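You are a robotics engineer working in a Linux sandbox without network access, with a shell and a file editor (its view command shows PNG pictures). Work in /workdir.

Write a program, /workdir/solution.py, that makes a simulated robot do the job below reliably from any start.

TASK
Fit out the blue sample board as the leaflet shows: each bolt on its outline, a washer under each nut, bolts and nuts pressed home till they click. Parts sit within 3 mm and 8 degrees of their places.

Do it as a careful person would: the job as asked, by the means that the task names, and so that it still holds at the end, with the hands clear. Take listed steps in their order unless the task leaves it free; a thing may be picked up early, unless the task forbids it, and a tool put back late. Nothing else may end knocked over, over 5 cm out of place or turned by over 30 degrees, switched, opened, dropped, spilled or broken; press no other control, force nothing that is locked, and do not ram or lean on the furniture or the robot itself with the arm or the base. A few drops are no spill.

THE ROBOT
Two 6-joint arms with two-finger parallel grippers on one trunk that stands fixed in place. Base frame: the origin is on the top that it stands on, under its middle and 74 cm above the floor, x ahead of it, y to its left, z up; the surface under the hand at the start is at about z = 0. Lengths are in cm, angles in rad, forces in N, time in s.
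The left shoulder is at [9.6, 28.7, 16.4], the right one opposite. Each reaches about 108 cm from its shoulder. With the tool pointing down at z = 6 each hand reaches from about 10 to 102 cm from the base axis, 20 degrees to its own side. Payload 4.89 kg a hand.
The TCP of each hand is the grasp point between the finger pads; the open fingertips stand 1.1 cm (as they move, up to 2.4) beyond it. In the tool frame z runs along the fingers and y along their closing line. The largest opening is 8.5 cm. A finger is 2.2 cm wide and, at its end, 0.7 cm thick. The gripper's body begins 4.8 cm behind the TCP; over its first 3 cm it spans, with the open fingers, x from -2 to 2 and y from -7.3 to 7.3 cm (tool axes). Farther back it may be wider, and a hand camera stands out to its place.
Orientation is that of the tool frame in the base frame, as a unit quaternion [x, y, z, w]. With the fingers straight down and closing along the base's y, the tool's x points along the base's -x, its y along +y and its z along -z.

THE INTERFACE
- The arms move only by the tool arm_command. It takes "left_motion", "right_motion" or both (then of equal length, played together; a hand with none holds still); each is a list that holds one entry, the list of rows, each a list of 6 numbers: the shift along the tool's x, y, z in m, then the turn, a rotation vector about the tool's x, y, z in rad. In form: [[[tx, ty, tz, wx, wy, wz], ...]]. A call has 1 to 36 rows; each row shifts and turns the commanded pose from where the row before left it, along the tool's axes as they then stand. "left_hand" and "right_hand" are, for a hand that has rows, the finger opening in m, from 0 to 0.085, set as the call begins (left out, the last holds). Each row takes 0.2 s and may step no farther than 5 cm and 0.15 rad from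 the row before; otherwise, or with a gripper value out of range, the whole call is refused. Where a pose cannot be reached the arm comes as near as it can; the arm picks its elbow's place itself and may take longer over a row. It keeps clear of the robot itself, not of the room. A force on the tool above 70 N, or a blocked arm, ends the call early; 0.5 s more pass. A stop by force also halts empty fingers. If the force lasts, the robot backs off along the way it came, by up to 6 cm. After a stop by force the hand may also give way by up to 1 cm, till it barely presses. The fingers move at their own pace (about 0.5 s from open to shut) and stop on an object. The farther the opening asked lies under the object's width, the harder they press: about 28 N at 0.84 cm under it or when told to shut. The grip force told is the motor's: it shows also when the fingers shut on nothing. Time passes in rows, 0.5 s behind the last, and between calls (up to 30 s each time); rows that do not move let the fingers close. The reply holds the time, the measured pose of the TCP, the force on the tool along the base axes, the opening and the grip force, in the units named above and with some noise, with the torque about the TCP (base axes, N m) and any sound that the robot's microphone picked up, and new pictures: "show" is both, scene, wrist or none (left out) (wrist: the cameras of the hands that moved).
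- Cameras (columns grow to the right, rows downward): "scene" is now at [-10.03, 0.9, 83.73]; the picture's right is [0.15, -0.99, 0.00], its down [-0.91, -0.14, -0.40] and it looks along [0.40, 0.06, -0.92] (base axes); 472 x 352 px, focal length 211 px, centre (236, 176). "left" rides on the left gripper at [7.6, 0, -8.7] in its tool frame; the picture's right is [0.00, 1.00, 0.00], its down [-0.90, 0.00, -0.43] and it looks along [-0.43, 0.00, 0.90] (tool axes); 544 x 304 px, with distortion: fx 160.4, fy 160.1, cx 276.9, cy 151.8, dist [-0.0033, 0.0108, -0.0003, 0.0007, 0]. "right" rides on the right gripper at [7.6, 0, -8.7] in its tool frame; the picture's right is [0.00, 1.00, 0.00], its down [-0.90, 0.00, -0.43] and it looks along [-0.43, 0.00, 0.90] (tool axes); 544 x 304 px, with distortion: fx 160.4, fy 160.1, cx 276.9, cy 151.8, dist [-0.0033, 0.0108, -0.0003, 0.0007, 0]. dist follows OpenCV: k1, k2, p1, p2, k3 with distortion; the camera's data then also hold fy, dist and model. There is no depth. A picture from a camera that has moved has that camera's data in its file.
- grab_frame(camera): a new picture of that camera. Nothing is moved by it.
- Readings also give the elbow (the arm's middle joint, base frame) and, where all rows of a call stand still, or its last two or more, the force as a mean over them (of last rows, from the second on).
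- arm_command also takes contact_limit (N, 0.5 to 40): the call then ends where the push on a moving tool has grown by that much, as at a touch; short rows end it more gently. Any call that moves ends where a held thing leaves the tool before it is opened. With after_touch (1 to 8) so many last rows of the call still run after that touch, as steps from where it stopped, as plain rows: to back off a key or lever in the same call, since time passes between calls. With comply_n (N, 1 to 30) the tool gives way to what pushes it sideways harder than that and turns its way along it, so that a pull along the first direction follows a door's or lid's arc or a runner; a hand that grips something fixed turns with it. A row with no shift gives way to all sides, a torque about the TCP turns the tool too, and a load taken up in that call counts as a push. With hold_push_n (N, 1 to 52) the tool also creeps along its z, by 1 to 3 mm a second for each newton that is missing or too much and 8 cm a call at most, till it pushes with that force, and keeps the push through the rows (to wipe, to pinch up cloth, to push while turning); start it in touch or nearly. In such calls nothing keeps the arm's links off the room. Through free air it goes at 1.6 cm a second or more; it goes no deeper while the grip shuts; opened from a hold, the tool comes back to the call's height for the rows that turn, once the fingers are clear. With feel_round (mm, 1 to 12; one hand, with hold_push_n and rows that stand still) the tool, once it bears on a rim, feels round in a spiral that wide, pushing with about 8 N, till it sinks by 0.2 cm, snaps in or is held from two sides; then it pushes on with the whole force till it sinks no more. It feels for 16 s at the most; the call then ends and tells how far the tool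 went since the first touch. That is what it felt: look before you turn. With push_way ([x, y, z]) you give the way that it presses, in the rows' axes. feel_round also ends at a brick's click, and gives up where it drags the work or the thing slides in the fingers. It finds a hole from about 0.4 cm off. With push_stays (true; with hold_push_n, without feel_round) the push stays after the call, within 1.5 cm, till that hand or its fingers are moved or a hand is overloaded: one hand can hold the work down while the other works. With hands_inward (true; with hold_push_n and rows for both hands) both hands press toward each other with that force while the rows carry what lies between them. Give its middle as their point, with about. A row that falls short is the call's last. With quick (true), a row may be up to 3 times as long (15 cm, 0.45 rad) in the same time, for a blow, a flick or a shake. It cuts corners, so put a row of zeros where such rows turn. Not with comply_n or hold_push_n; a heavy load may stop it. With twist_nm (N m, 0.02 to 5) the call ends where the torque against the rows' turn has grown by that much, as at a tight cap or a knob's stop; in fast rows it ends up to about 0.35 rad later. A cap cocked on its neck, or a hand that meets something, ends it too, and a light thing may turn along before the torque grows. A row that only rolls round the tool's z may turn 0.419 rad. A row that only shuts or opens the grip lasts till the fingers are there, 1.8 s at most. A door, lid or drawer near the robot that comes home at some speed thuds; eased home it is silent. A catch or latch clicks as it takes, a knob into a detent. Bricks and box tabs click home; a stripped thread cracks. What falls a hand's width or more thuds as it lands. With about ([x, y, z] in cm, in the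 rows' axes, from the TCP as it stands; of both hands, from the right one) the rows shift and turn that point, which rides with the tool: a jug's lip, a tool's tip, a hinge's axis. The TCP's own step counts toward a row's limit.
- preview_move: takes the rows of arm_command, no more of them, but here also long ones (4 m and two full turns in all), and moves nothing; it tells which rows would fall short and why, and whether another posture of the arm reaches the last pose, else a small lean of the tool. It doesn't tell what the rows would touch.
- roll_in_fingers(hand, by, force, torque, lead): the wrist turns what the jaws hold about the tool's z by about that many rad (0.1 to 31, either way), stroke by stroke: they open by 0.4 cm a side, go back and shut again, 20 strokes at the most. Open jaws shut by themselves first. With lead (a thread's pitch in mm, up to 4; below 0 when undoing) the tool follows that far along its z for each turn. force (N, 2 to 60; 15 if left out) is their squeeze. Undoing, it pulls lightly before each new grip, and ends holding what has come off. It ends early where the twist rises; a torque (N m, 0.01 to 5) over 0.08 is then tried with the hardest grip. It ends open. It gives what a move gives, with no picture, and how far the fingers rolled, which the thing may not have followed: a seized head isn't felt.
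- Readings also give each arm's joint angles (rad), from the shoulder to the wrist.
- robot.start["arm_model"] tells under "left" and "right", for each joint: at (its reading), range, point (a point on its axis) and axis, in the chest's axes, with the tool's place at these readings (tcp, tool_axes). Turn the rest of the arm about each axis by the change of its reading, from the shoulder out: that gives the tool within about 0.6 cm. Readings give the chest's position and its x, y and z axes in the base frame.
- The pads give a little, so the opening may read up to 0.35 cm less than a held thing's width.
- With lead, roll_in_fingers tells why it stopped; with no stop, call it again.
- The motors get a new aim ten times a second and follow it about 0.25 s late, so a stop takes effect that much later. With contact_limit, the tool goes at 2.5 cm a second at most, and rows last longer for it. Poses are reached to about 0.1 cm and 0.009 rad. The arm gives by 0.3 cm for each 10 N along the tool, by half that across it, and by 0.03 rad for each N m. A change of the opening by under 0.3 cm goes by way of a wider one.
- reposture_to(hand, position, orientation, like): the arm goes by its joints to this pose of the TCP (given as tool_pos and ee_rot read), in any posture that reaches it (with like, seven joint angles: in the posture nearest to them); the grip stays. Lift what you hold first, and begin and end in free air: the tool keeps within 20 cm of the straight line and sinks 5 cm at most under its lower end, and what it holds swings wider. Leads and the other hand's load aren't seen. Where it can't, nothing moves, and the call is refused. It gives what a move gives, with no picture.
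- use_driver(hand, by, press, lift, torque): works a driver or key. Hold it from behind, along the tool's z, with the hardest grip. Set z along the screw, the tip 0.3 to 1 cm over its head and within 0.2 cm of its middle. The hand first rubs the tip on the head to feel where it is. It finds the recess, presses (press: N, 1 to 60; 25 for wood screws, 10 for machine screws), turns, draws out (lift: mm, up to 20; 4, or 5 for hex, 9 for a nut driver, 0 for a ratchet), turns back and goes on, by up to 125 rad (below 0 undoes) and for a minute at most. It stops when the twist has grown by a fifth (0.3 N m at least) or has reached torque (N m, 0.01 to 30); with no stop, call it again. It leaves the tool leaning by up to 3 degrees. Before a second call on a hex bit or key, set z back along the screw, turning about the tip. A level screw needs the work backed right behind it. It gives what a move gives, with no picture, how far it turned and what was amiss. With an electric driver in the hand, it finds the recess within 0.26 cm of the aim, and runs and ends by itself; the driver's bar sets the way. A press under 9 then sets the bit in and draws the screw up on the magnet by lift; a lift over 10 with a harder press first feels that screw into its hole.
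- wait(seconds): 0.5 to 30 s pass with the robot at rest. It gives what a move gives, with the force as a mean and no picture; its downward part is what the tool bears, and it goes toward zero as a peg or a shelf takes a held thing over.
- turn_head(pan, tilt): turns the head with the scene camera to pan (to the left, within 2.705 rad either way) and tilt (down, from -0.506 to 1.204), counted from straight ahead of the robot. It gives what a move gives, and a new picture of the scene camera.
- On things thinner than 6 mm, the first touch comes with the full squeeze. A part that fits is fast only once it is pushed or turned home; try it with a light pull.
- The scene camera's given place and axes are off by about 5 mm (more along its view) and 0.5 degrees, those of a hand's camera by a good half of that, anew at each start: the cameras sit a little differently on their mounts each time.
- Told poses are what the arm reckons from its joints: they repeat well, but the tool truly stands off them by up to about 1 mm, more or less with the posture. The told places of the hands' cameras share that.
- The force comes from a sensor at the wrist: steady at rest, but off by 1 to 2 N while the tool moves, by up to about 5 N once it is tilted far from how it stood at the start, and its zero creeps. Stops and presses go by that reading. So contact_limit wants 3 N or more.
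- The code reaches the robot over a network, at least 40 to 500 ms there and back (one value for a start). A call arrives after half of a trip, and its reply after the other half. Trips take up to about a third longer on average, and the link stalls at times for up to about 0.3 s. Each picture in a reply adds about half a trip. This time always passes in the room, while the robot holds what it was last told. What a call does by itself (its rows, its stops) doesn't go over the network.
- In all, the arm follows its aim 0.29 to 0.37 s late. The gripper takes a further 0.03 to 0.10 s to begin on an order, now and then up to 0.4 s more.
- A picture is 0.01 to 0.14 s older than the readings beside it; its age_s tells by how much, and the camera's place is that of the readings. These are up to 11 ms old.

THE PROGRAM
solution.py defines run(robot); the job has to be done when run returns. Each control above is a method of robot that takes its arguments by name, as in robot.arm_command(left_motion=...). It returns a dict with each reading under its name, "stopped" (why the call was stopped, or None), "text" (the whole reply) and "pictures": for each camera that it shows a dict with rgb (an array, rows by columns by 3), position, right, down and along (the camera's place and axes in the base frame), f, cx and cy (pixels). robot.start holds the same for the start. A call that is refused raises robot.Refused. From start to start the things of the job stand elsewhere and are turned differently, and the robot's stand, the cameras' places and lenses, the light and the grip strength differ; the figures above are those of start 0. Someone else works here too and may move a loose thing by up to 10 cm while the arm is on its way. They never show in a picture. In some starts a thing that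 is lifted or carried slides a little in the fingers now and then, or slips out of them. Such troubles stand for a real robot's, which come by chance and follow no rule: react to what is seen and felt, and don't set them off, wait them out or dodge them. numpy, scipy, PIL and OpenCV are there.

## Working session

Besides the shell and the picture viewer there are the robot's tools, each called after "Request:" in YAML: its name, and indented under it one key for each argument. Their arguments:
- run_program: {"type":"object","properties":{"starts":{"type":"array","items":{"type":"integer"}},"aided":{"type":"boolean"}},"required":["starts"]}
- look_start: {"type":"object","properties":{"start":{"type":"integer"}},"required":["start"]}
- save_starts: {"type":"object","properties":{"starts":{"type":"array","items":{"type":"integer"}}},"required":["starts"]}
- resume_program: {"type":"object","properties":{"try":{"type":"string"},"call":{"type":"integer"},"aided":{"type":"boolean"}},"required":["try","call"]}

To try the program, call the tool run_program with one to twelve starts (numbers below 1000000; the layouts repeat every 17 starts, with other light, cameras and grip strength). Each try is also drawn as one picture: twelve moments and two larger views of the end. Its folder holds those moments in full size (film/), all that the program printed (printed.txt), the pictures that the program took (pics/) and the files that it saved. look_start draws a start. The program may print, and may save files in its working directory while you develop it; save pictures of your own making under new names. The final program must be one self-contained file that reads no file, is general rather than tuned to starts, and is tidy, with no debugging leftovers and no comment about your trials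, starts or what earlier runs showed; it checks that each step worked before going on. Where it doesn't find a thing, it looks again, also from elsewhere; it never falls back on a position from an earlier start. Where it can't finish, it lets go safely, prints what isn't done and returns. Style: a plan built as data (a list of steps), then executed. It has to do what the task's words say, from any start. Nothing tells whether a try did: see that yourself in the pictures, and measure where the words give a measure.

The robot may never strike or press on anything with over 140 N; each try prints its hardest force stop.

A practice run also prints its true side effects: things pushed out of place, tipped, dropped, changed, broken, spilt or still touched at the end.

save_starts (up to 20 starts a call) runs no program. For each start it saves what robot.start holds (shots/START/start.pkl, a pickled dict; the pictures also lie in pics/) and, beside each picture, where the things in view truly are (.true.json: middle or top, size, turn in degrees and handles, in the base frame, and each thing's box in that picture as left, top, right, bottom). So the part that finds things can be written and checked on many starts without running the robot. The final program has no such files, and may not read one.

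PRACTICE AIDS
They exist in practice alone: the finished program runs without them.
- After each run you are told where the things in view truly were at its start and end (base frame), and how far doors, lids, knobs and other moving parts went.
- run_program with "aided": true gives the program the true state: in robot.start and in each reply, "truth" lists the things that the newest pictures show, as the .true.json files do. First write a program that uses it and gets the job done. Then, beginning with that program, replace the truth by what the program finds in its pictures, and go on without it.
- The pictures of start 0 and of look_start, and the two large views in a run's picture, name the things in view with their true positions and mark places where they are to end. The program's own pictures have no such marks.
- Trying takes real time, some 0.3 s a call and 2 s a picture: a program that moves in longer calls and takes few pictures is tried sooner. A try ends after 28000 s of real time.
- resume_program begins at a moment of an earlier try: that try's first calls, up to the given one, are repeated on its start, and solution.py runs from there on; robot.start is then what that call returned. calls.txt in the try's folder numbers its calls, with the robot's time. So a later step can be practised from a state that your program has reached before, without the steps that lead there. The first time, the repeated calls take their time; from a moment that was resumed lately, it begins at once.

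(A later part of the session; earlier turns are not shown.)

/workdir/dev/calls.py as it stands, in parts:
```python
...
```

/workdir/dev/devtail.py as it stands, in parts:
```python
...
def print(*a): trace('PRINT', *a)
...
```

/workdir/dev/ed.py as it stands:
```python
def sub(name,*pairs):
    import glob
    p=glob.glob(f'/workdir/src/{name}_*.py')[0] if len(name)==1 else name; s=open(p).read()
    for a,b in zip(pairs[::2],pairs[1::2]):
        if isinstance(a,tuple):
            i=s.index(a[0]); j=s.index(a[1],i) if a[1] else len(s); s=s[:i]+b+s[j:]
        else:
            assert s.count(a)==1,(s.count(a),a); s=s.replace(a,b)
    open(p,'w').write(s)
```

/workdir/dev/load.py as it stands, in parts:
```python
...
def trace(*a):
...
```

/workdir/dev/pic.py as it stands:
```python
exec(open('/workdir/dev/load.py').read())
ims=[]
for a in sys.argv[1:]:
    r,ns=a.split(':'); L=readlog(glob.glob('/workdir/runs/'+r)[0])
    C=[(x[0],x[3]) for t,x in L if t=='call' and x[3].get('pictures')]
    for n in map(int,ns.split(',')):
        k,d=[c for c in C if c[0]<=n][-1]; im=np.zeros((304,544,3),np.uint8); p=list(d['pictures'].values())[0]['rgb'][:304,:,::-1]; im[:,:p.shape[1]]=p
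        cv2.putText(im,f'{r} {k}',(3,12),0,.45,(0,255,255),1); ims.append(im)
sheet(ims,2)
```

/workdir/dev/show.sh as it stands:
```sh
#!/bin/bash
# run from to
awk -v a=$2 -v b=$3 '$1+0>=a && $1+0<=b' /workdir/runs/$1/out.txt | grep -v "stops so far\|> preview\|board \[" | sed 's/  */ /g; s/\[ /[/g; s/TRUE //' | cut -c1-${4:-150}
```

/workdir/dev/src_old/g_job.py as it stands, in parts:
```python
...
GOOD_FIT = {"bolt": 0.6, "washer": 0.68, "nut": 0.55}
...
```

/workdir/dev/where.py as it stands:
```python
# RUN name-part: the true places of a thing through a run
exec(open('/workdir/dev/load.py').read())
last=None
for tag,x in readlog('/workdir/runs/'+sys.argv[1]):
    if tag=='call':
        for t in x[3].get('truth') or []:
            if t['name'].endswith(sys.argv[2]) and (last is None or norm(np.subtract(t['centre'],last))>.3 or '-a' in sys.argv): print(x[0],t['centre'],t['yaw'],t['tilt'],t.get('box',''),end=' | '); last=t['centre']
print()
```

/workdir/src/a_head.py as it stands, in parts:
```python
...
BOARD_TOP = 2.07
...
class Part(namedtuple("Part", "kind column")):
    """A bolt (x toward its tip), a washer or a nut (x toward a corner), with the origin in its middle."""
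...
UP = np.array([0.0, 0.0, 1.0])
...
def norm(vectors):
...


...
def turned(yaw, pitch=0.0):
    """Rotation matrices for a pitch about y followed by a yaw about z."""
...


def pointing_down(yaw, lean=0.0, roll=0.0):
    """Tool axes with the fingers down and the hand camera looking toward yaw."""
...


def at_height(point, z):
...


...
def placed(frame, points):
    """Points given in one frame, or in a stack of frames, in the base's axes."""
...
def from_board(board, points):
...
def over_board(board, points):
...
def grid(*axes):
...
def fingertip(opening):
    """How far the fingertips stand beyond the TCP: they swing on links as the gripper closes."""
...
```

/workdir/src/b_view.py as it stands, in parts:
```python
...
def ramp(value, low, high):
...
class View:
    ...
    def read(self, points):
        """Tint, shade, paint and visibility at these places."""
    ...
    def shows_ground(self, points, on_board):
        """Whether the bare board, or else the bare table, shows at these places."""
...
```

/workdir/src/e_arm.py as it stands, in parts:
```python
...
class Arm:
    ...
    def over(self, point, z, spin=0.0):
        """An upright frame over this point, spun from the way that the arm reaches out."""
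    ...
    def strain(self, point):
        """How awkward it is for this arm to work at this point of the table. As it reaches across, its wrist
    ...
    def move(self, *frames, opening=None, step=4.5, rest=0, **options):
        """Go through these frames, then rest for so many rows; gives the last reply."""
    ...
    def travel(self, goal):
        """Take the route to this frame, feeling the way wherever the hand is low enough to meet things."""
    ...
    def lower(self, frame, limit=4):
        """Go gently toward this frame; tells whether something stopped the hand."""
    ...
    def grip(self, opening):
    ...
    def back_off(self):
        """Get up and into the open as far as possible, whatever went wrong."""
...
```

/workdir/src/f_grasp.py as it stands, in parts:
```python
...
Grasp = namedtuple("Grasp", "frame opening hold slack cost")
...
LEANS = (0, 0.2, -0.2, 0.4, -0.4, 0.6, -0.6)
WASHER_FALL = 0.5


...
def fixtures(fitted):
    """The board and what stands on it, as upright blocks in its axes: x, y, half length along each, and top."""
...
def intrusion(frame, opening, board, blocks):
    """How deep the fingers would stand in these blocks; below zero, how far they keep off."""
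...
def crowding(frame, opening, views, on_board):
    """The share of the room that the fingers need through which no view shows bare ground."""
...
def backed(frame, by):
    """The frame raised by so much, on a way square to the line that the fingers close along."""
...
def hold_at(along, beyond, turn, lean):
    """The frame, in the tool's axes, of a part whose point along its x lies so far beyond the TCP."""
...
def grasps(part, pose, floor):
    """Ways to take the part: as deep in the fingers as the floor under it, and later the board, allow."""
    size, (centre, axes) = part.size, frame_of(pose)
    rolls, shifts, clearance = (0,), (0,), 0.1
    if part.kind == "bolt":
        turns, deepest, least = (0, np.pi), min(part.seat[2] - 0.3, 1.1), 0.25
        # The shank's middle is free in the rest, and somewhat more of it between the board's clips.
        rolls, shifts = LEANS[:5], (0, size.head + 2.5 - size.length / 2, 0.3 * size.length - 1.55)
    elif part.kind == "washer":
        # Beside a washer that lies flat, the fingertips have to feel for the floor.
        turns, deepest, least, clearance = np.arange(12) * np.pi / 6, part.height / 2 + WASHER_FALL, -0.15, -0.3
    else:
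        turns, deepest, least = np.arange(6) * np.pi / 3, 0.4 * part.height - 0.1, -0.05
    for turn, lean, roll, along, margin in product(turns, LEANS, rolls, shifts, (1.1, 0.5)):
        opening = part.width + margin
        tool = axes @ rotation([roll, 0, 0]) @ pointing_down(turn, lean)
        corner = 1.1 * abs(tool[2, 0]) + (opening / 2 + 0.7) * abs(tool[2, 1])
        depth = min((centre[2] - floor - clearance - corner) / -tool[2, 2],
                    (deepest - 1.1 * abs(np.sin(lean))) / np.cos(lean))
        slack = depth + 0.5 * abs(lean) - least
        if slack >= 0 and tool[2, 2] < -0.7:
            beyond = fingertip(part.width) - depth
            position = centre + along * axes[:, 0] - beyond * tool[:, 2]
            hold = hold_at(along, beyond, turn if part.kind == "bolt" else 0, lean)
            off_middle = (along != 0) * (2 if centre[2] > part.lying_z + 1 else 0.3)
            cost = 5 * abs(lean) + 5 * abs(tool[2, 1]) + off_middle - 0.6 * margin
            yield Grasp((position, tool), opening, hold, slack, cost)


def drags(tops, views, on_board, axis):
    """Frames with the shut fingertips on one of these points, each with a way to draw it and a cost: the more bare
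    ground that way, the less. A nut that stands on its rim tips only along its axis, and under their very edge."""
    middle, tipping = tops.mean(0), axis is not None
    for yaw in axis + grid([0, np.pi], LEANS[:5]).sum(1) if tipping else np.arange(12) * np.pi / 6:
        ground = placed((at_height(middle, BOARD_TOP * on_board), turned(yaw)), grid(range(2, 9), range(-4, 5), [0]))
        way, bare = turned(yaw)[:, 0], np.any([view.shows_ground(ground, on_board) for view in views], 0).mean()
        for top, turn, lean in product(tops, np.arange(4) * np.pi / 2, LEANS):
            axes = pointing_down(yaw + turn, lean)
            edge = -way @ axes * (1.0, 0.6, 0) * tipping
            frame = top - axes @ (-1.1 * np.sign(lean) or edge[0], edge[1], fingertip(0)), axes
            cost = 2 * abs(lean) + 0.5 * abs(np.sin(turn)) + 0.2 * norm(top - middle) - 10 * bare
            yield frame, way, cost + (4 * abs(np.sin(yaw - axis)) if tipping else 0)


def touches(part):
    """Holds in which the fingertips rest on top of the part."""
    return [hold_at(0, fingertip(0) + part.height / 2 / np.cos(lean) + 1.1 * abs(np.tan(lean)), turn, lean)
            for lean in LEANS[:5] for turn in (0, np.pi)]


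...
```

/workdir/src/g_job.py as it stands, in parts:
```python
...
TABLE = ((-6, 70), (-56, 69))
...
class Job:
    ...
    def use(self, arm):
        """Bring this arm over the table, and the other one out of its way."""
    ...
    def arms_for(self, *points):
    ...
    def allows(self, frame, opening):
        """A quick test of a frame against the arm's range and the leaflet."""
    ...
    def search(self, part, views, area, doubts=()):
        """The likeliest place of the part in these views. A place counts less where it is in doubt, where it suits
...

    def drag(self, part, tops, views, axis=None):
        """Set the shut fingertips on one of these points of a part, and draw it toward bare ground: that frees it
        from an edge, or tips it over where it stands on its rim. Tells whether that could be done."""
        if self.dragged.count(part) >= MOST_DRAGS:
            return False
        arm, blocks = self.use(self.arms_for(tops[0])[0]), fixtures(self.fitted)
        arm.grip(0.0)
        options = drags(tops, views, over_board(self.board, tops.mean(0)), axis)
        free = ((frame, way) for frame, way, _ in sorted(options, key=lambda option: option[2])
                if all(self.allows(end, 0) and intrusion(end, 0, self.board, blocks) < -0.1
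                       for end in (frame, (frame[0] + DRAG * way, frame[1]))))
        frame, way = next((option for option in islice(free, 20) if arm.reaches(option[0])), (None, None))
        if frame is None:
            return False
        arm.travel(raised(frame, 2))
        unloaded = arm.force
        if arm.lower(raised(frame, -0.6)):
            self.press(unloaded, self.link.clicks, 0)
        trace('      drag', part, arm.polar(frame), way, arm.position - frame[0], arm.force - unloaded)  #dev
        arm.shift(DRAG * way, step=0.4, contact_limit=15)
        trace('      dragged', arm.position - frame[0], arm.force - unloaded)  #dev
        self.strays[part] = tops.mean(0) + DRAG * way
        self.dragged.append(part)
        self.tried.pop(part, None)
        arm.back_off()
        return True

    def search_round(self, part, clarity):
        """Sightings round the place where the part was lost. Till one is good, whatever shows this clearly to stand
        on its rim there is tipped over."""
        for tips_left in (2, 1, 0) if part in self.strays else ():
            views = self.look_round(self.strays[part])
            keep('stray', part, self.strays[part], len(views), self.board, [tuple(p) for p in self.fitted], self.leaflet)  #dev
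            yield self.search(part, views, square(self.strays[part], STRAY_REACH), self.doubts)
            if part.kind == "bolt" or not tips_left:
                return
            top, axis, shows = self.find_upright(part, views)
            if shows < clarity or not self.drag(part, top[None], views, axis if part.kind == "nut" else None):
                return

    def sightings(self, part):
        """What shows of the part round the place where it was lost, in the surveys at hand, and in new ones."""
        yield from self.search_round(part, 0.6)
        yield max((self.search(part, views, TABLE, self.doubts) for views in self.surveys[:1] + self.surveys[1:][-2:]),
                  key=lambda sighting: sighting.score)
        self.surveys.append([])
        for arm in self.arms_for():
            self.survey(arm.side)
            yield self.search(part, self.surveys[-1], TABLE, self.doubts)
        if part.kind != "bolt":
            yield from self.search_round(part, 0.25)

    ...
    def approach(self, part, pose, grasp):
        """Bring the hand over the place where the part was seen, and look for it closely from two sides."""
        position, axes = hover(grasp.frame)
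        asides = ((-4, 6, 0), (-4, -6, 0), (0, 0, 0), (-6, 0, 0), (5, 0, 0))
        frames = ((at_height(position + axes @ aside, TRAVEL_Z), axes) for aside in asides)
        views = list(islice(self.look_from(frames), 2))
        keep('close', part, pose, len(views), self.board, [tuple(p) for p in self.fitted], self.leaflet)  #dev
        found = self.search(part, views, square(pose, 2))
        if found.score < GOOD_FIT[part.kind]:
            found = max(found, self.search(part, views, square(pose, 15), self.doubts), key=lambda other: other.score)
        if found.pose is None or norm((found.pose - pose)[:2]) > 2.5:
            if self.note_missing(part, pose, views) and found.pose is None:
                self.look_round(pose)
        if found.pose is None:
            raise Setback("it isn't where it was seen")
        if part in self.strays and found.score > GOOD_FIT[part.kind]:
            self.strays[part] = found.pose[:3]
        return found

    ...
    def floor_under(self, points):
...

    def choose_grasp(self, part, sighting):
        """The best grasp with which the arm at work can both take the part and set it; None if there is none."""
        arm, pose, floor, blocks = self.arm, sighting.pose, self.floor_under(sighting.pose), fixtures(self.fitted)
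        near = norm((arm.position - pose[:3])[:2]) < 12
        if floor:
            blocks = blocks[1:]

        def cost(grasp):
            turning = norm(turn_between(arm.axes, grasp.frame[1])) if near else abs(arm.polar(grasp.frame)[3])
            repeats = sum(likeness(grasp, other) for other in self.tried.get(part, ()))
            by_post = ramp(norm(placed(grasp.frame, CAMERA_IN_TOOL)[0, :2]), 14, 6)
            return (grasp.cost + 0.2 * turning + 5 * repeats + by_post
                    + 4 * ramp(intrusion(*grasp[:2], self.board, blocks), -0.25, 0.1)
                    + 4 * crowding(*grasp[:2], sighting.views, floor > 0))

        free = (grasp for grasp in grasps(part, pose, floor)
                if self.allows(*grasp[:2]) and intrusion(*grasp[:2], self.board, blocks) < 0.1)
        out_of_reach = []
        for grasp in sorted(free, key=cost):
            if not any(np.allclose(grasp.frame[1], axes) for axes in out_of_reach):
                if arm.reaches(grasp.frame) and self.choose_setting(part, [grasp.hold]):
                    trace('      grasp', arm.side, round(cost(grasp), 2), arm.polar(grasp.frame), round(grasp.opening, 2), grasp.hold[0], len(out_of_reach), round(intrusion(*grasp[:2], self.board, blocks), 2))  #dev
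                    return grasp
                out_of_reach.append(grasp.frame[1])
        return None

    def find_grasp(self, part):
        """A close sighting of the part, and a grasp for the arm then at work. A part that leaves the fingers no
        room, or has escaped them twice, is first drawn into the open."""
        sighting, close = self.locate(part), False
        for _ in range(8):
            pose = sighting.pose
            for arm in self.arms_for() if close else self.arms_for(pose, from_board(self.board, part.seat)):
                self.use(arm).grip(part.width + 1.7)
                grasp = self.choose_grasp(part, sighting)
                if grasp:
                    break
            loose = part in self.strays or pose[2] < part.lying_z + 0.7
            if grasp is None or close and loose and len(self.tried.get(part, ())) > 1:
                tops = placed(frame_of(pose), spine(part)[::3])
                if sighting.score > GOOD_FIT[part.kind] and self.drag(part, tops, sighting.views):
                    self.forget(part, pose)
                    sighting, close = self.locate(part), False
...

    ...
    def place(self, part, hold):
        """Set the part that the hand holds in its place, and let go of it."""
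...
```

```bash
cd /workdir; echo == 2; bash dev/show.sh 024_start2 236 292 150; python3 dev/calls.py 024_start2 243-256; python3 dev/where.py 024_start2 'sixteen bolt' | cut -c1-500; echo == 5; bash dev/show.sh 024_start5 476 536 150; python3 dev/where.py 024_start5 'twenty washer' | cut -c1-300
```

```text
== 2
 238 exact 0.74 [28.73 50.63 1.04 4.05 0.07] err [0.02 -0.07 0.04] yaw -1 tilt 30
 242 grip 1.51 miss [0.06 0.07 -0.06] F [0.5 0.4 0.5] False
 249 > arm_com ['stopped in row 1 (left hand): the held thing left the tool; the commanded pose is now the measured one']
 252 over seat [-0.06 -1.87 0.02] yaw 0.0 tilt 34 F [1.1 0. -0.7]
 252 PRINT fit the M16 bolt: it has left the fingers
 253 LOST M16 bolt [18.97 3.3 7.7 ] 0.64
 268 candidate 0.77 0.77 rival 0.50 [20.05 3.38 3.7 3.23 0.01] err [0.06 0.02 -0. ] yaw 1 tilt 34
 271 grasp left 1.89 [-0.89 38.87 4.99 0.98 -0.01 -0. ] 2.7 [0. 0. 1.29] 0 -0.09
 277 candidate 0.86 0.86 rival 0.48 [20.08 3.4 3.54 3.22 0.01] err [0.02 -0. -0.16] yaw 0 tilt 34
 280 grasp left 1.78 [-0.89 38.86 4.83 0.97 -0.01 -0. ] 2.7 [0. 0. 1.29] 0 -0.08
 283 exact 0.90 [19.98 3.44 3.47 3.22 0.12] err [0.11 -0.05 -0.23] yaw 1 tilt 34
 289 grip 2.29 miss [-0.03 0.02 0.01] F [-0.2 -2.2 1. ] False
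 289 PRINT fit the M16 bolt: the fingers closed to 2.29 cm
--
244 l 3 [ 0.74 -0.   -8.9 ] {'conta': 12} p [29.15, 51.26, 11.45] F [0.5, 0.2, -2.3] T [-0.06, 0.09, 0.01] o 1.51 28.2 
245 l 19 [ 33.37 -44.71   6.04] {} p [19.65, 3.4, 11.31] F [1.2, -0.1, -1.3] T [0.01, 0.15, -0.01] o 1.51 27.5 
246 l 1 [0. 0. 0.] {'show': 'wrist'} p [19.66, 3.4, 11.32] F [1.0, -0.3, -1.2] T [0.03, 0.13, 0.01] o 1.51 27.4 
247 l 2 [ 0.02 -0.04 -0.18] {} p [19.68, 3.4, 11.49] F [1.1, -0.4, -2.2] T [0.05, 0.16, -0.01] o 1.51 27.3 
248 l 1 [ 0.01 -0.06  3.47] {'conta': 8} p [18.95, 3.29, 8.07] F [0.3, -0.1, 0.5] T [0.01, 0.02, 0.03] o 0.64 0.0 
249 l 1 [0. 0. 0.] {'show': 'wrist'} p [18.96, 3.3, 8.08] F [0.6, -0.3, 0.4] T [0.03, 0.06, 0.02] o 0.64 0.1 ['stopped in row 1 (left hand): the held thing left the tool; ']
250 l 2 [-0.09  0.03  0.37] {} p [18.97, 3.29, 7.68] F [0.3, -0.1, 0.2] T [0.0, 0.03, 0.03] o 0.64 0.1 
251 l 2 [-0.    0.04 -0.02] {} p [18.97, 3.39, 7.69] F [0.1, -0.1, 0.6] T [0.01, -0.02, 0.03] o 0.64 0.1 
252 l 2 [ 0.   -0.06 -0.01] {} p [18.98, 3.3, 7.7] F [1.1, 0.0, -0.7] T [-0.01, 0.16, 0.02] o 0.64 0.0 
253 l 3 [0. 0. 0.] {} p [18.97, 3.3, 7.7] F [1.1, 0.1, -0.8] T [-0.02, 0.16, 0.02] o 0.64 0.1 
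254 l 3 [0. 0. 0.] {'hand': 0.0124} p [18.97, 3.3, 7.7] F [1.2, 0.1, -0.6] T [-0.02, 0.19, 0.02] o 1.25 0.0 
255 l 1 [ 0.06 -0.   -0.29] {'conta': 15} p [19.0, 3.3, 8.02] F [0.8, 0.1, -0.3] T [-0.01, 0.1, 0.01] o 1.25 0.0 
256 l 1 [-0.    0.   -3.56] {'conta': 15} p [19.72, 3.36, 11.53] F [0.1, -0.2, -0.9] T [0.02, 0.03, 0.0] o 1.25 0.0 
1 [28.8, 50.6, 1.0] 143.0 30  | 244 [29.0, 51.0, 9.9] 144.0 30  | 245 [19.3, 3.4, 9.8] 94.0 30  | 248 [20.0, 3.4, 3.6] 90.0 34  | 545 [20.6, 3.5, 3.7] 94.0 32  | 1013 [21.2, 3.5, 3.7] 94.0 33  | 1392 [20.4, 3.5, 3.7] 90.0 34  | 
== 5
 479 done 0 seat [-0.03 0.03 0.03] yaw -76.0 tilt 0
 479 fit the M20 washer
 479 candidate 0.90 0.90 rival 0.71 [35.3 -20.6 2.7 0. 0. ] err [0. 0. -0.1] yaw 0 tilt 0
 479 candidate 0.93 0.93 rival 0.65 [40.88 -41.17 0.15 0. 0. ] err [5.58 -20.57 -2.65] yaw 0 tilt 0
 482 grasp right 0.7 [-0.37 32.25 1.95 -0.16 0. 0. ] 4.8 [0. 0. 1.8] 0 -26.91
 488 candidate 0.59 0.59 rival 0.59 [39.27 -40.12 0.15 0. 0. ] err [3.97 -19.52 -2.65] yaw 0 tilt 0
 488 candidate 0.59 0.59 rival 0.59 [39.27 -40.12 0.15 0. 0. ] err [3.97 -19.52 -2.65] yaw 0 tilt 0
 491 grasp right 0.72 [-0.35 30.54 1.95 -1.22 0. 0. ] 4.8 [0. 0. 1.8] 0 -29.98
 494 exact 0.14 [39.27 -40.12 0.15 0. 0. ] err [3.97 -19.52 -2.65] yaw 0 tilt 0
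 494 PRINT fit the M20 washer: it isn't under the hand
 499 candidate 0.90 0.90 rival 0.71 [35.3 -20.6 2.7 0. 0. ] err [0. 0. -0.1] yaw 0 tilt 0
 499 candidate 0.93 0.93 rival 0.65 [40.88 -41.17 0.15 0. 0. ] err [5.58 -20.57 -2.65] yaw 0 tilt 0
 502 grasp right 1.17 [-0.37 32.25 1.95 -0.16 0. 0. ] 4.8 [0. 0. 1.8] 0 -26.91
 508 candidate 0.59 0.59 rival 0.58 [39.28 -40.13 0.15 0. 0. ] err [3.98 -19.53 -2.65] yaw 0 tilt 0
 508 candidate 0.59 0.39 rival 0.58 [39.28 -40.13 0.15 0. 0. ] err [3.98 -19.53 -2.65] yaw 0 tilt 0
 508 candidate 0.57 0.57 rival 0.47 [40.18 -38.59 0.15 0. 0. ] err [4.88 -17.99 -2.65] yaw 0 tilt 0
 511 grasp right 1.45 [-0.36 30.56 1.95 -0.17 0. 0. ] 4.8 [0. 0. 1.8] 0 -25.98
 514 exact 0.10 [39.28 -40.13 0.15 0. 0. ] err [3.98 -19.53 -2.65] yaw 0 tilt 0
 514 PRINT fit the M20 washer: it isn't under the hand
 519 candidate 0.90 0.90 rival 0.71 [35.3 -20.6 2.7 0. 0. ] err [0. 0. -0.1] yaw 0 tilt 0
 519 candidate 0.93 0.93 rival 0.65 [40.88 -41.17 0.15 0. 0. ] err [5.58 -20.57 -2.65] yaw 0 tilt 0
 522 grasp right 1.86 [-0.37 32.25 1.95 0.37 0. 0. ] 4.8 [0. 0. 1.8] 0 -26.76
 528 candidate 0.61 0.61 rival 0.58 [39.81 -39.98 0.15 0. 0. ] err [4.51 -19.38 -2.65] yaw 0 tilt 0
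 528 candidate 0.61 0.21 rival 0.58 [39.81 -39.98 0.15 0. 0. ] err [4.51 -19.38 -2.65] yaw 0 tilt 0
 528 candidate 0.56 0.56 rival 0.52 [39.82 -38.16 0.15 0. 0. ] err [4.52 -17.56 -2.65] yaw 0 tilt 0
 531 grasp right 2.51 [-0.34 31.14 1.95 0.87 0. 0. ] 4.2 [0. 0. 1.8] 0 -26.32
 534 exact 0.12 [39.82 -39.99 0.15 0. 0. ] err [4.52 -19.39 -2.65] yaw 0 tilt 0
 534 PRINT fit the M20 washer: it isn't under the hand
1 [35.3, -20.6, 2.8] -77.0 0  | 746 [35.3, -20.7, 9.8] -77.0 0  | 747 [33.8, -15.1, 9.8] -77.0 0  | 748 [33.7, -15.0, 0.2] -72.0 0  | 787 [33.7, -15.0, 9.2] -73.0 0  | 788 [29.9, -4.2, 3.5] -138.0 48  | 879 [29.4, -5.6, 2.3] -127.0 0  | 916 [29.3, -5.5, 9.2] -128.0 0  | 917 [30.6, -2.9, 9.3] 47.0 0 
```

```bash
cd /workdir && echo == 10; bash dev/show.sh 024_start10 320 640 130 | grep -v "candidate"; python3 dev/where.py 024_start10 'ten bolt' | cut -c1-600; python3 dev/pic.py 024_start2:285 024_start5:494 024_start15:880 024_start10:388
```

```text
== 10
 322 grasp left 3.35 [0.44 26.82 3.64 -0.37 -0.04 -0. ] 2.1 [0. 0. 1.5] 0 -24.37
 325 exact 0.79 [35.99 41.27 2.18 0.06 -0.03] err [0.2 0.06 -0.12] yaw -1 tilt 11
 329 grip 0.91 miss [0.01 -0.02 0.03] F [-0.1 0. 0.6] False
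 332 > arm_com ['stopped in row 3 (left hand): the held thing left the tool; the commanded pose is now the measured one']
 332 PRINT fit the M10 bolt: the left arm was stopped
 333 LOST M10 bolt [36.96 41.07 11.53] 0.0
 364 grasp left 2.96 [0.49 23.31 3.65 2.63 -0.02 0. ] 2.1 [0. 0. 1.89] 13 -24.14
 385 grasp left 3.18 [0.49 23.31 3.67 2.63 -0.03 0. ] 2.1 [0. 0. 1.89] 12 -24.17
 388 exact 0.83 [32.78 41.12 1.81 -0.02 -0.37] err [0.08 0.13 -0.09] yaw 12 tilt 36
 392 grip 1.19 miss [0.03 0.04 0.06] F [-1. -0.4 0.6] False
 392 PRINT fit the M10 bolt: the fingers closed to 1.19 cm
 429 grasp left 4.39 [0.51 22.95 3.3 2.44 0.19 -0.37] 1.5 [0. 0. 1.7] 19 -26.17
 462 grasp left 4.83 [0.51 23. 3.17 2.41 0.13 -0.38] 1.5 [0. 0. 1.7] 23 -26.15
 464 PRINT fit the M10 bolt: the left arm was stopped
 497 grasp left 5.53 [0.48 23.3 3.57 2.72 -0.03 0.19] 1.5 [0. 0. 1.89] 14 -23.79
 520 grasp left 5.41 [0.48 23.31 3.61 2.72 -0.04 0.19] 1.5 [0. 0. 1.89] 13 -23.8
 525 press [33.15 41.09 5.28] [-0.4 -0.5 1.1] 0
 526 eased [-0.1 -0.6 2.8] 0
 526 drag M10 bolt [0.48 23.59 4.69 0.04 0. 0. ] [-0.87 -0.5 -0. ] [-0.02 0.01 0.61] [-0.1 -0.6 2.8]
 527 dragged [-3.05 -1.73 0.45] [0. -0.3 -0.4]
 562 grasp left 2.6 [0.49 23. 3.58 -0.48 0.06 0. ] 2.1 [0. 0. 1.89] 12 -24.14
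 584 grasp left 3.48 [0.5 22.89 3.5 -0.5 0.05 -0. ] 2.1 [-0.17 0. 1.82] 13 -24.22
 587 exact 0.79 [32.58 41.21 1.69 6.28 -0.35] err [0.18 0.11 -0.11] yaw 10 tilt 35
 591 grip 0.94 miss [0.06 0.07 0.19] F [-0.8 0. 1.2] True
 594 > arm_com ['stopped in row 1 (left hand): the held thing left the tool; the commanded pose is now the measured one']
 594 PRINT fit the M10 bolt: the left arm was stopped
 595 LOST M10 bolt [32.66 41.24 11.43] 0.0
 627 grasp left 2.14 [0.49 22.89 3.52 2.76 -0.09 0. ] 2.1 [0. 0. 1.89] 14 -23.98
1 [35.6, 41.2, 2.3] -86.0 9  | 331 [34.8, 41.2, 6.2] -87.0 8  | 332 [32.7, 41.0, 1.9] -103.0 36  | 525 [32.5, 41.2, 2.1] -96.0 35  | 527 [32.4, 41.1, 1.8] -100.0 35  | 660 [32.5, 40.9, 9.5] -93.0 36  | 661 [22.1, 8.4, 9.6] 13.0 31  | 662 [12.5, 6.9, 9.6] -3.0 32  | 665 [12.4, 5.3, 5.6] -3.0 32  | 667 [12.3, 5.4, 5.3] -3.0 32  | 671 [12.4, 5.3, 4.1] -2.0 32  | 672 [12.3, 5.6, 4.1] -2.0 32  | 677 [12.3, 5.8, 3.3] -3.0 32  | 
```

View /workdir/v/a.png

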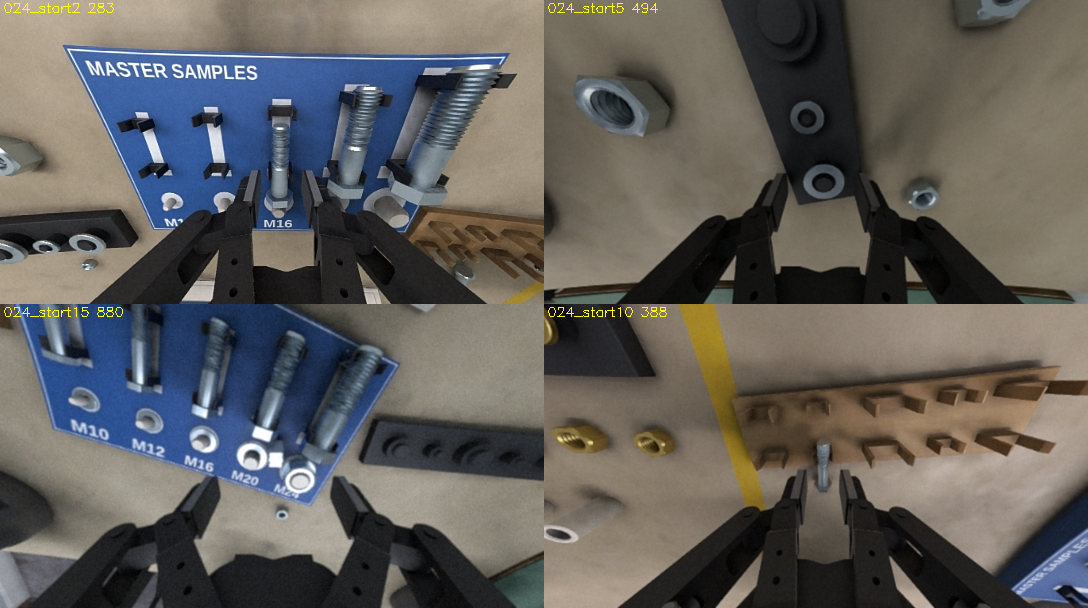

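```bash
cd /workdir && python3 - <<'E'
import glob,re,collections
C=collections.Counter(); N=collections.Counter(); W=[]
for f in sorted(glob.glob('/workdir/runs/0*/out.txt')):
    part=None; pinched=False; first=True
    for l in open(f):
        m=re.match(r' *\d+ fit the (M\d+ \w+)',l)
        if m: part=m.group(1); first=True
        if re.search(r'\d+ +grip ',l) and part and first: N[part.split()[1]]+=1
        if 'LOST' in l or 'SLIP' in l:
            if first and 'LOST' in l and part: C[part]+=1; W.append((f[14:-8],part,re.sub(' +',' ',l.split('LOST')[1].split('[')[1].split(']')[0])))
            first=False
print(N); print(sorted(C.items(),key=lambda k:k[0][4:]+k[0][:3]))
print([w for w in W if 'washer' in w[1]])
E
bash dev/show.sh 024_start15 827 1115 120 | grep -v "grasp" | head -40
```

```text
Counter({'bolt': 427, 'washer': 414, 'nut': 406})
[('M10 bolt', 2), ('M12 bolt', 2), ('M16 bolt', 3), ('M20 bolt', 2), ('M24 bolt', 3), ('M10 nut', 4), ('M12 nut', 3), ('M16 nut', 5), ('M20 nut', 6), ('M24 nut', 5), ('M10 washer', 1), ('M12 washer', 1), ('M16 washer', 1), ('M20 washer', 1), ('M24 washer', 1)]
[('014_start37', 'M24 washer', ' 37.01 -31.49 8.5 '), ('014_start41', 'M10 washer', ' 43.33 -29.32 4.44'), ('014_start42', 'M20 washer', ' 19.21 -36.8 3. '), ('014_start42', 'M12 washer', ' 36.22 -26.14 4.5 '), ('015_start56', 'M16 washer', ' 48.55 -28.01 3.07')]
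 827 PRINT fit the M20 nut: SLIP way
 828 LOST M20 nut [28.37 6. 11.52] 0.0
 843 upright 0.84 [26.97 4. 4.77] err [0.27 0.2 1.17] yaw -13 tilt 90
 848 press [26.51 3.74 7.67] [-0.4 0.6 0.4] 0
 849 eased [-0.6 0.8 2.6] 0
 849 drag M20 nut [-0.77 41.25 7.32 1.17 0.2 -0. ] [0.92 0.4 -0. ] [0.1 -0.02 0.35] [-0.6 0.8 2.6]
 850 dragged [3.25 1.35 0.2 ] [-0.6 0.7 -1. ]
 864 upright 0.83 [27.58 4.19 4.77] err [-0.42 -0.11 1.17] yaw 12 tilt 90
 869 press [27.01 4.04 7.67] [0.2 0.6 -0.1] 0
 870 press [27.01 4.04 7.66] [-0.3 1. 1.9] 0
 871 eased [-1.1 1.5 4.8] 0
 871 drag M20 nut [-0.75 41.26 7.32 0.96 0.2 0. ] [0.98 0.21 -0. ] [0.03 -0.03 0.34] [-1.1 1.5 4.8]
 872 > arm_com ['heard: pop']
 872 dragged [3.32 0.66 0.39] [-4.5 0. 10.1]
 899 candidate 0.59 0.59 rival 0.44 [28.12 15.28 3.6 0.04 0. ] err [-2.01 10.56 0. ] yaw 13 tilt 90
 908 candidate 0.55 0.55 rival 0.35 [29.1 9.7 4.91 0.33 0. ] err [0.29 5.09 1.31] yaw -30 tilt 90
 917 candidate 0.44 0.44 rival 0.24 [27.63 7.22 4.6 -0.47 0. ] err [-3.65 0.85 1. ] yaw -16 tilt 90
 926 PRINT fit the M20 nut: it isn't where it was seen
 941 upright 0.84 [30.3 4.9 4.77] err [-0.2 0.1 1.17] yaw 11 tilt 90
 946 press [29.79 5.77 7.51] [0.8 0.5 0.2] 0
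 947 eased [-0.1 1.2 2.7] 0
 947 drag M20 nut [-0.68 41.25 7.15 2.77 0. 0. ] [-0.5 0.87 -0. ] [-0.01 0. 0.36] [-0.1 1.2 2.7]
 948 dragged [-1.77 3.02 0.19] [0.1 0.2 -0.5]
 962 upright 0.76 [30.75 5.73 4.77] err [0.55 0.13 0.97] yaw -9 tilt 123
 967 press [30.47 6.67 7.88] [0.8 0. 0.2] 0
 968 eased [0.4 0.2 3. ] 0
 968 drag M20 nut [-0.65 40.82 7.15 2.55 0. 0. ] [-0.32 0.95 -0. ] [0.03 -0.02 0.72] [0.4 0.2 3. ]
 969 dragged [-1.19 3.31 0.56] [-0.4 -0.7 -0.4]
 983 candidate 0.47 0.47 rival 0.40 [30.14 5.5 3.6 -0.45 0. ] err [-0.01 -0.12 -0.2 ] yaw 10 tilt 130
 983 candidate 0.47 0.47 rival 0.40 [30.14 5.49 3.6 -0.46 0. ] err [-0. -0.12 -0.2 ] yaw 10 tilt 130
 996 candidate 0.61 0.41 rival 0.48 [28.08 15.09 3.6 0.51 0. ] err [2.75 9.32 -0.2 ] yaw 5 tilt 130
 996 candidate 0.53 0.53 rival 0.32 [27.92 10.92 4.6 -0.04 0. ] err [-2.5 5.22 0.8 ] yaw -26 tilt 130
1012 candidate 0.61 0.41 rival 0.48 [28.08 15.09 3.6 0.51 0. ] err [2.75 9.32 -0.2 ] yaw 5 tilt 130
1012 candidate 0.53 0.53 rival 0.32 [27.92 10.92 4.6 -0.04 0. ] err [-2.5 5.22 0.8 ] yaw -26 tilt 130
1022 candidate 0.45 0.45 rival 0.45 [30.28 5.74 2.87 -0.62 0. ] err [-0.02 0.16 -0.93] yaw 1 tilt 130
1022 upright 0.67 [30.82 5.85 4.77] err [0.62 0.25 0.97] yaw -24 tilt 130
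1031 candidate 0.50 0.50 rival 0.41 [33.75 24.72 2.87 0.22 0. ] err [7.67 17.87 -0.93] yaw -11 tilt 130
1043 PRINT fit the M20 nut: it isn't where it was seen
1058 candidate 0.46 0.46 rival 0.45 [30.22 5.66 2.87 -0.43 0. ] err [-0.01 0.06 -0.93] yaw 12 tilt 130
1058 upright 0.72 [30.62 5.65 4.77] err [0.42 0.05 0.97] yaw -24 tilt 130
```

```bash
cd /workdir && bash dev/show.sh 024_start7 590 656 120 | grep -v "cand"; python3 dev/calls.py 024_start7 644-654 | cut -c1-170;  python3 dev/where.py 024_start7 'ten washer' | cut -c1-900; python3 dev/where.py 024_start10 'ten washer' | cut -c1-900;
```

```text
 598 pinched 1.88
 603 pinched 1.88
 608 pinched 2.01
 613 pinched 1.88
 618 pinched 1.88
 623 pinched 2.01
 624 PRINT fit the M10 washer: it stayed behind
 642 grasp left 2.71 [-0.91 77.33 3.33 -2.75 0. 0. ] 3.1 [0. 0. 1.78] 0 -13.49
 651 grasp left 2.76 [-0.91 77.31 3.31 -2.75 0. 0. ] 3.1 [0. 0. 1.78] 0 -13.46
 653 PRINT fit the M10 washer: the left arm was stopped
--
644 l 36 [-0.18 -2.09  0.04] {} p [36.27, -30.58, 11.51] F [0.9, -0.2, 0.2] T [0.06, 0.13, -0.02] o 3.7 0.0 
645 l 1 [0. 0. 0.] {'show': 'wrist'} p [36.27, -30.57, 11.51] F [0.8, -0.4, -0.1] T [0.09, 0.12, -0.02] o 3.7 0.0 
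647 l 3 [ -0.06 -11.98   0.01] {} p [42.19, -20.13, 11.5] F [-0.1, 0.1, -0.1] T [-0.01, -0.02, -0.03] o 3.7 0.0 
648 l 1 [0. 0. 0.] {'show': 'wrist'} p [42.19, -20.15, 11.48] F [0.1, 0.1, -0.1] T [0.0, 0.01, -0.02] o 3.7 0.0 
649 l 3 [0. 0. 0.] {'hand': 0.037} p [42.19, -20.15, 11.49] F [0.1, 0.0, 0.1] T [0.01, 0.0, -0.02] o 3.7 0.1 
652 l 3 [4.05 5.97 0.01] {} p [42.73, -27.39, 11.53] F [0.3, 0.7, -0.2] T [-0.1, 0.07, -0.02] o 3.7 0.0 
653 l 2 [-0.04 -0.03  6.52] {'conta': 8} p [42.7, -27.31, 5.5] F [0.3, -0.1, 0.9] T [0.06, -0.04, -0.02] o 3.73 0.2 ['stopped in row 2 (left hand): touch; the c']
654 l 3 [0. 0. 0.] {'hand': 0.0433} p [42.7, -27.31, 5.5] F [-0.2, 0.1, 0.0] T [0.0, -0.02, -0.01] o 4.32 0.1 
1 [43.4, -29.3, 2.7] -80.0 0  | 553 [43.4, -29.3, 9.9] -77.0 0  | 554 [43.3, -29.0, 9.8] -77.0 0  | 555 [42.7, -27.2, 1.6] 82.0 180  | 607 [42.4, -27.3, 2.3] 84.0 134  | 608 [42.8, -27.3, 1.6] 79.0 180  | 687 [40.0, -27.3, 1.6] 72.0 180  | 749 [40.2, -27.3, 2.1] 77.0 149  | 750 [40.0, -27.3, 1.6] 75.0 180  | 818 [39.3, -27.5, 1.6] 74.0 180  | 866 [39.6, -27.3, 1.6] 75.0 180  | 871 [39.3, -27.3, 1.6] 75.0 180  | 945 [38.8, -27.3, 1.6] 74.0 180  | 1073 [38.3, -27.2, 1.6] 75.0 180  | 1371 [35.3, -27.2, 1.6] 72.0 180  | 
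1 [37.5, -27.4, 2.7] -97.0 0  | 947 [37.4, -27.4, 9.8] -97.0 0  | 948 [34.2, -23.9, 9.7] -97.0 0  | 949 [33.2, -23.8, 0.1] -96.0 180  | 1083 [30.6, -23.4, 0.1] -111.0 180  | 
```

```bash
cd /workdir && grep -c "lift_out" src/g_job.py; rm -rf dev/src_old4; cp -r src dev/src_old4 && python3 - <<'E'
exec(open('dev/ed.py').read())
sub('f',('def drags','def touches'),'''def clutches(part, top, axis):
    """Rough grasps on a nut that stands or leans with its top here and its axis toward this yaw."""
    for turn, lean, depth, margin in product(np.arange(12) * np.pi / 6, LEANS[:5], (0.55, 0.35), (1.6, 0.9)):
        extent = part.width * 1.15 * abs(np.cos(turn)) + part.height * abs(np.sin(turn))
        axes = pointing_down(axis + turn, lean)
        position = top - depth * part.width * UP - fingertip(extent) * axes[:, 2]
        cost = 3 * abs(lean) + abs(np.sin(2 * turn)) - 4 * depth - margin
        yield Grasp((position, axes), extent + margin, hold_at(0, fingertip(extent), 0, lean), 0, cost)


def drags(tops, views, on_board, yaws, tipping):
    """Frames with the shut fingertips on one of these points, each with a way to draw it and a cost: the more bare
    ground that way, the less. A nut that stands on its rim tips only under their very edge."""
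    middle = tops.mean(0)
    for yaw in yaws:
        ground = placed((at_height(middle, BOARD_TOP * on_board), turned(yaw)), grid(range(2, 9), range(-4, 5), [0]))
        way, bare = turned(yaw)[:, 0], np.any([view.shows_ground(ground, on_board) for view in views], 0).mean()
        for top, turn, lean in product(tops, np.arange(4) * np.pi / 2, LEANS):
            axes = pointing_down(yaw + turn, lean)
            edge = -way @ axes * (1.0, 0.6, 0) * tipping
            frame = top - axes @ (-1.1 * np.sign(lean) or edge[0], edge[1], fingertip(0)), axes
            yield frame, way, 2 * abs(lean) + 0.5 * abs(np.sin(turn)) + 0.2 * norm(top - middle) - 10 * bare


''','WASHER_FALL = 0.5\n','ALL_ROUND = np.arange(12) * np.pi / 6\nWASHER_FALL = 0.5\n',
'product(np.arange(12) * np.pi / 6, LEANS[:5], (0.55','product(ALL_ROUND, LEANS[:5], (0.55',
'clearance = np.arange(12) * np.pi / 6,','clearance = ALL_ROUND,')
sub('g',
'def drag(self, part, tops, views, axis=None):','def drag(self, part, tops, views, yaws=ALL_ROUND, tipping=False):',
'over_board(self.board, tops.mean(0)), axis)','over_board(self.board, tops.mean(0)), yaws, tipping)',
'''    def search_round(self, part, clarity):
        """Sightings round the place where the part was lost. Till one is good, whatever shows this clearly to stand
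        on its rim there is tipped over."""
''','''    def bare_spot(self, near, views):
        """A point of the table near this one with bare ground all round it."""
        def merit(spot):
            ground = spot + grid(range(-6, 7), range(-6, 7), [0])
            bare = np.any([view.shows_ground(ground, False) for view in views], 0).mean()
            return 100 * bare - norm(spot - near) - self.arm.strain(spot)

        return max(grid(np.arange(16, self.arm.fence - 2, 2), range(-34, 35, 2), [0]), key=merit)

    def lift_out(self, part, top, axis, views):
        """Take a nut just as it stands or leans, and put it down on the open table. Tells whether that was tried."""
        arm = self.use(self.arms_for(top)[0])
        grasp = self.choose_grasp(part, clutches(part, top, axis), top, views)
        if grasp is None:
            return False
        self.tried.setdefault(part, []).append(grasp)
        arm.grip(grasp.opening)
        arm.travel(backed(grasp.frame, part.width))
        arm.lower(grasp.frame)
        arm.move(opening=0.0, rest=5)
        trace('      clutch', part, arm.opening, arm.position - grasp.frame[0])  #dev
        if arm.opening > part.height / 2:
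            landing = arm.over(self.bare_spot(top, views), arm.position[2] + 0.5)
            self.carried = part, landing
            arm.travel(landing)
            arm.lower((at_height(arm.position, 2.5), arm.axes))
            self.carried, self.strays[part] = None, arm.position
            del self.tried[part]
        arm.grip(arm.opening + 1)
        arm.back_off()
        return True

    def lay_flat(self, part, top, axis, views):
        """Have a go at a part that stands on its rim; on the board a nut has no room to be tipped over."""
        if part.kind == "washer":
            return self.drag(part, top[None], views)
        yaws = axis + grid([0, np.pi], LEANS[:3]).sum(1)
        tipped = not over_board(self.board, top) and self.drag(part, top[None], views, yaws, tipping=True)
        return tipped or self.lift_out(part, top, axis, views)

    def search_round(self, part, clarity):
        """Sightings round the place where the part was lost. Till one is good, whatever shows this clearly to stand
        on its rim there is laid flat."""
''',
'''not self.drag(part, top[None], views, axis if part.kind == "nut" else None):''','''not self.lay_flat(part, top, axis, views):''',
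('        yield max((self.search(part, views, TABLE','        self.surveys.append([])\n        for arm in self.arms_for():'),'''        for views in self.surveys[:1] + self.surveys[:0:-1][:2]:
            yield self.search(part, views, TABLE, self.doubts)
''',
'''        if found.pose is None or norm((found.pose - pose)[:2]) > 2.5:
''','''        if found.pose is None or norm((found.pose - pose)[:2]) > (2.5 if found.score > GOOD_FIT[part.kind] else 1):
''',
('    def choose_grasp','        if floor:'),'''    def choose_grasp(self, part, options, place, views):
        """The best of these grasps with which the arm at work can both take the part and set it; None if none."""
        arm, floor, blocks = self.arm, self.floor_under(place), fixtures(self.fitted)
        near = norm(arm.position[:2] - place[:2]) < 12
''',
'''        def cost(grasp):
            turning =''','''        def fouling(grasp):
            closed = intrusion(grasp.frame, min(part.width, grasp.opening), self.board, blocks)
            return max(intrusion(*grasp[:2], self.board, blocks), closed - 0.2)

        def cost(grasp):
            turning =''',
'''            return (grasp.cost + 0.2 * turning + 5 * repeats + by_post
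                    + 4 * ramp(intrusion(*grasp[:2], self.board, blocks), -0.25, 0.1)
                    + 4 * crowding(*grasp[:2], sighting.views, floor > 0))
''','''            return (grasp.cost + 0.2 * turning + 5 * repeats + by_post + 4 * ramp(fouling(grasp), -0.25, 0.1)
                    + 4 * crowding(*grasp[:2], views, floor > 0))
''',
('        free = (grasp for grasp in grasps(part, pose, floor)','        out_of_reach = []'),'''        free = (grasp for grasp in options if self.allows(*grasp[:2]) and fouling(grasp) < 0.1)
''',
'grasp = self.choose_grasp(part, sighting)','grasp = self.choose_grasp(part, grasps(part, pose, self.floor_under(pose)), pose, sighting.views)')
E
cat dev/t22.py | head -20; python3 - <<'E'
exec(open('/workdir/dev/load.py').read())
board=np.array([20,0,BOARD_TOP,-np.pi/2])
for c in range(5):
    p=Part('bolt',c); blocks=fixtures([Part('bolt',k) for k in range(c+1,5)])[1:]; row=[]
    for d in (0,.5,1,1.5,2,2.5,3):
        pose=np.array([*from_board(board,p.seat-(0,d,0)),0,0.]); G=[(max(intrusion(*g[:2],board,blocks),intrusion(g.frame,p.width,board,blocks)-.2),g) for g in grasps(p,pose,BOARD_TOP)]
        ok=[(g.cost+4*ramp(f,-.25,.1),f,g) for f,g in G if f<.1]
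        if ok: _,f,g=min(ok,key=lambda o:o[0]); row.append(f'{d}: f{f:.2f} a{abs(g.hold[0][0]):.2f} z{g.frame[1][2,2]:.2f}')
        else: row.append(f'{d}: -')
    print(p,' | '.join(row))
E
```

```text
0
# stray search on the forced drops: kinds or indices
exec(open('/workdir/dev/load.py').read())
VERBOSE='-v' in sys.argv
D=pickle.load(open('/workdir/dev/drops.pkl','rb')); ims=[]
def fake(board,leaflet,fitted=(),strays=()):
    class R: start={f'{s}_{k}':v for s in('left','right') for k,v in dict(tool_pos=[0,0,0],ee_rot=[0,1,0,0],force=[0,0,0],opening=8).items()}
    j=Job(R); j.board,j.leaflet,j.fitted,j.strays=board,leaflet,[Part(*q) for q in fitted],{p:None for p in strays}; return j
S0={}
def first(e):
    if e['run'] not in S0: S0.clear(); S0[e['run']]=pickle.load(open(f"/workdir/dev/sv/{e['run']}.pkl",'rb'))
    s=S0[e['run']]; j=fake(e['board'],e['leaflet']); j.surveys=[[mkview(*a,e['board']) for a in s['pics']]]; p=Part(*e['part'])
    order=[Part(k,c) for k in('bolt','washer','nut') for c in range(5)[::-1]]
    for q in order[:order.index(p)+1]:
        t=s['T'].get(tname(q))
        if t: j.forget(q,np.array([*t['centre'],np.radians(t['yaw']+90),0]))
    return j.surveys[0]
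if __name__=='__main__':
  for i,e in enumerate(D):
    p=Part(*e['part']); t=e['T'][tname(p)]; c=np.array(t['centre'])
    if p.kind not in sys.argv[1:] and str(i) not in sys.argv[1:]: continue
M10 bolt 0: f-0.57 a0.00 z-1.00 | 0.5: f-0.13 a0.00 z-1.00 | 1: f-0.10 a0.44 z-1.00 | 1.5: f-0.04 a0.36 z-0.83 | 2: f0.07 a0.00 z-1.00 | 2.5: f0.02 a0.00 z-1.00 | 3: f-0.02 a0.00 z-1.00
M12 bolt 0: f-0.83 a0.00 z-1.00 | 0.5: f-0.33 a0.00 z-1.00 | 1: f-0.45 a0.62 z-1.00 | 1.5: f0.03 a0.00 z-1.00 | 2: f0.08 a0.00 z-1.00 | 2.5: - | 3: f0.07 a0.31 z-0.83
M16 bolt 0: f-0.95 a0.00 z-1.00 | 0.5: f-0.45 a0.00 z-1.00 | 1: f-0.10 a0.00 z-1.00 | 1.5: f-0.30 a0.85 z-1.00 | 2: f-0.00 a0.85 z-1.00 | 2.5: f0.00 a0.85 z-1.00 | 3: f0.05 a0.85 z-1.00
M20 bolt 0: f-1.32 a0.00 z-1.00 | 0.5: f-0.82 a0.00 z-1.00 | 1: f-0.32 a0.00 z-1.00 | 1.5: f-1.05 a1.22 z-1.00 | 2: f-0.55 a1.22 z-1.00 | 2.5: f-0.10 a1.22 z-1.00 | 3: -
M24 bolt 0: f-1.54 a0.00 z-1.00 | 0.5: f-1.20 a0.00 z-1.00 | 1: f-0.70 a0.00 z-1.00 | 1.5: f-0.20 a0.00 z-1.00 | 2: f-1.30 a1.60 z-1.00 | 2.5: f-0.80 a1.60 z-1.00 | 3: f-0.30 a1.60 z-1.00
```

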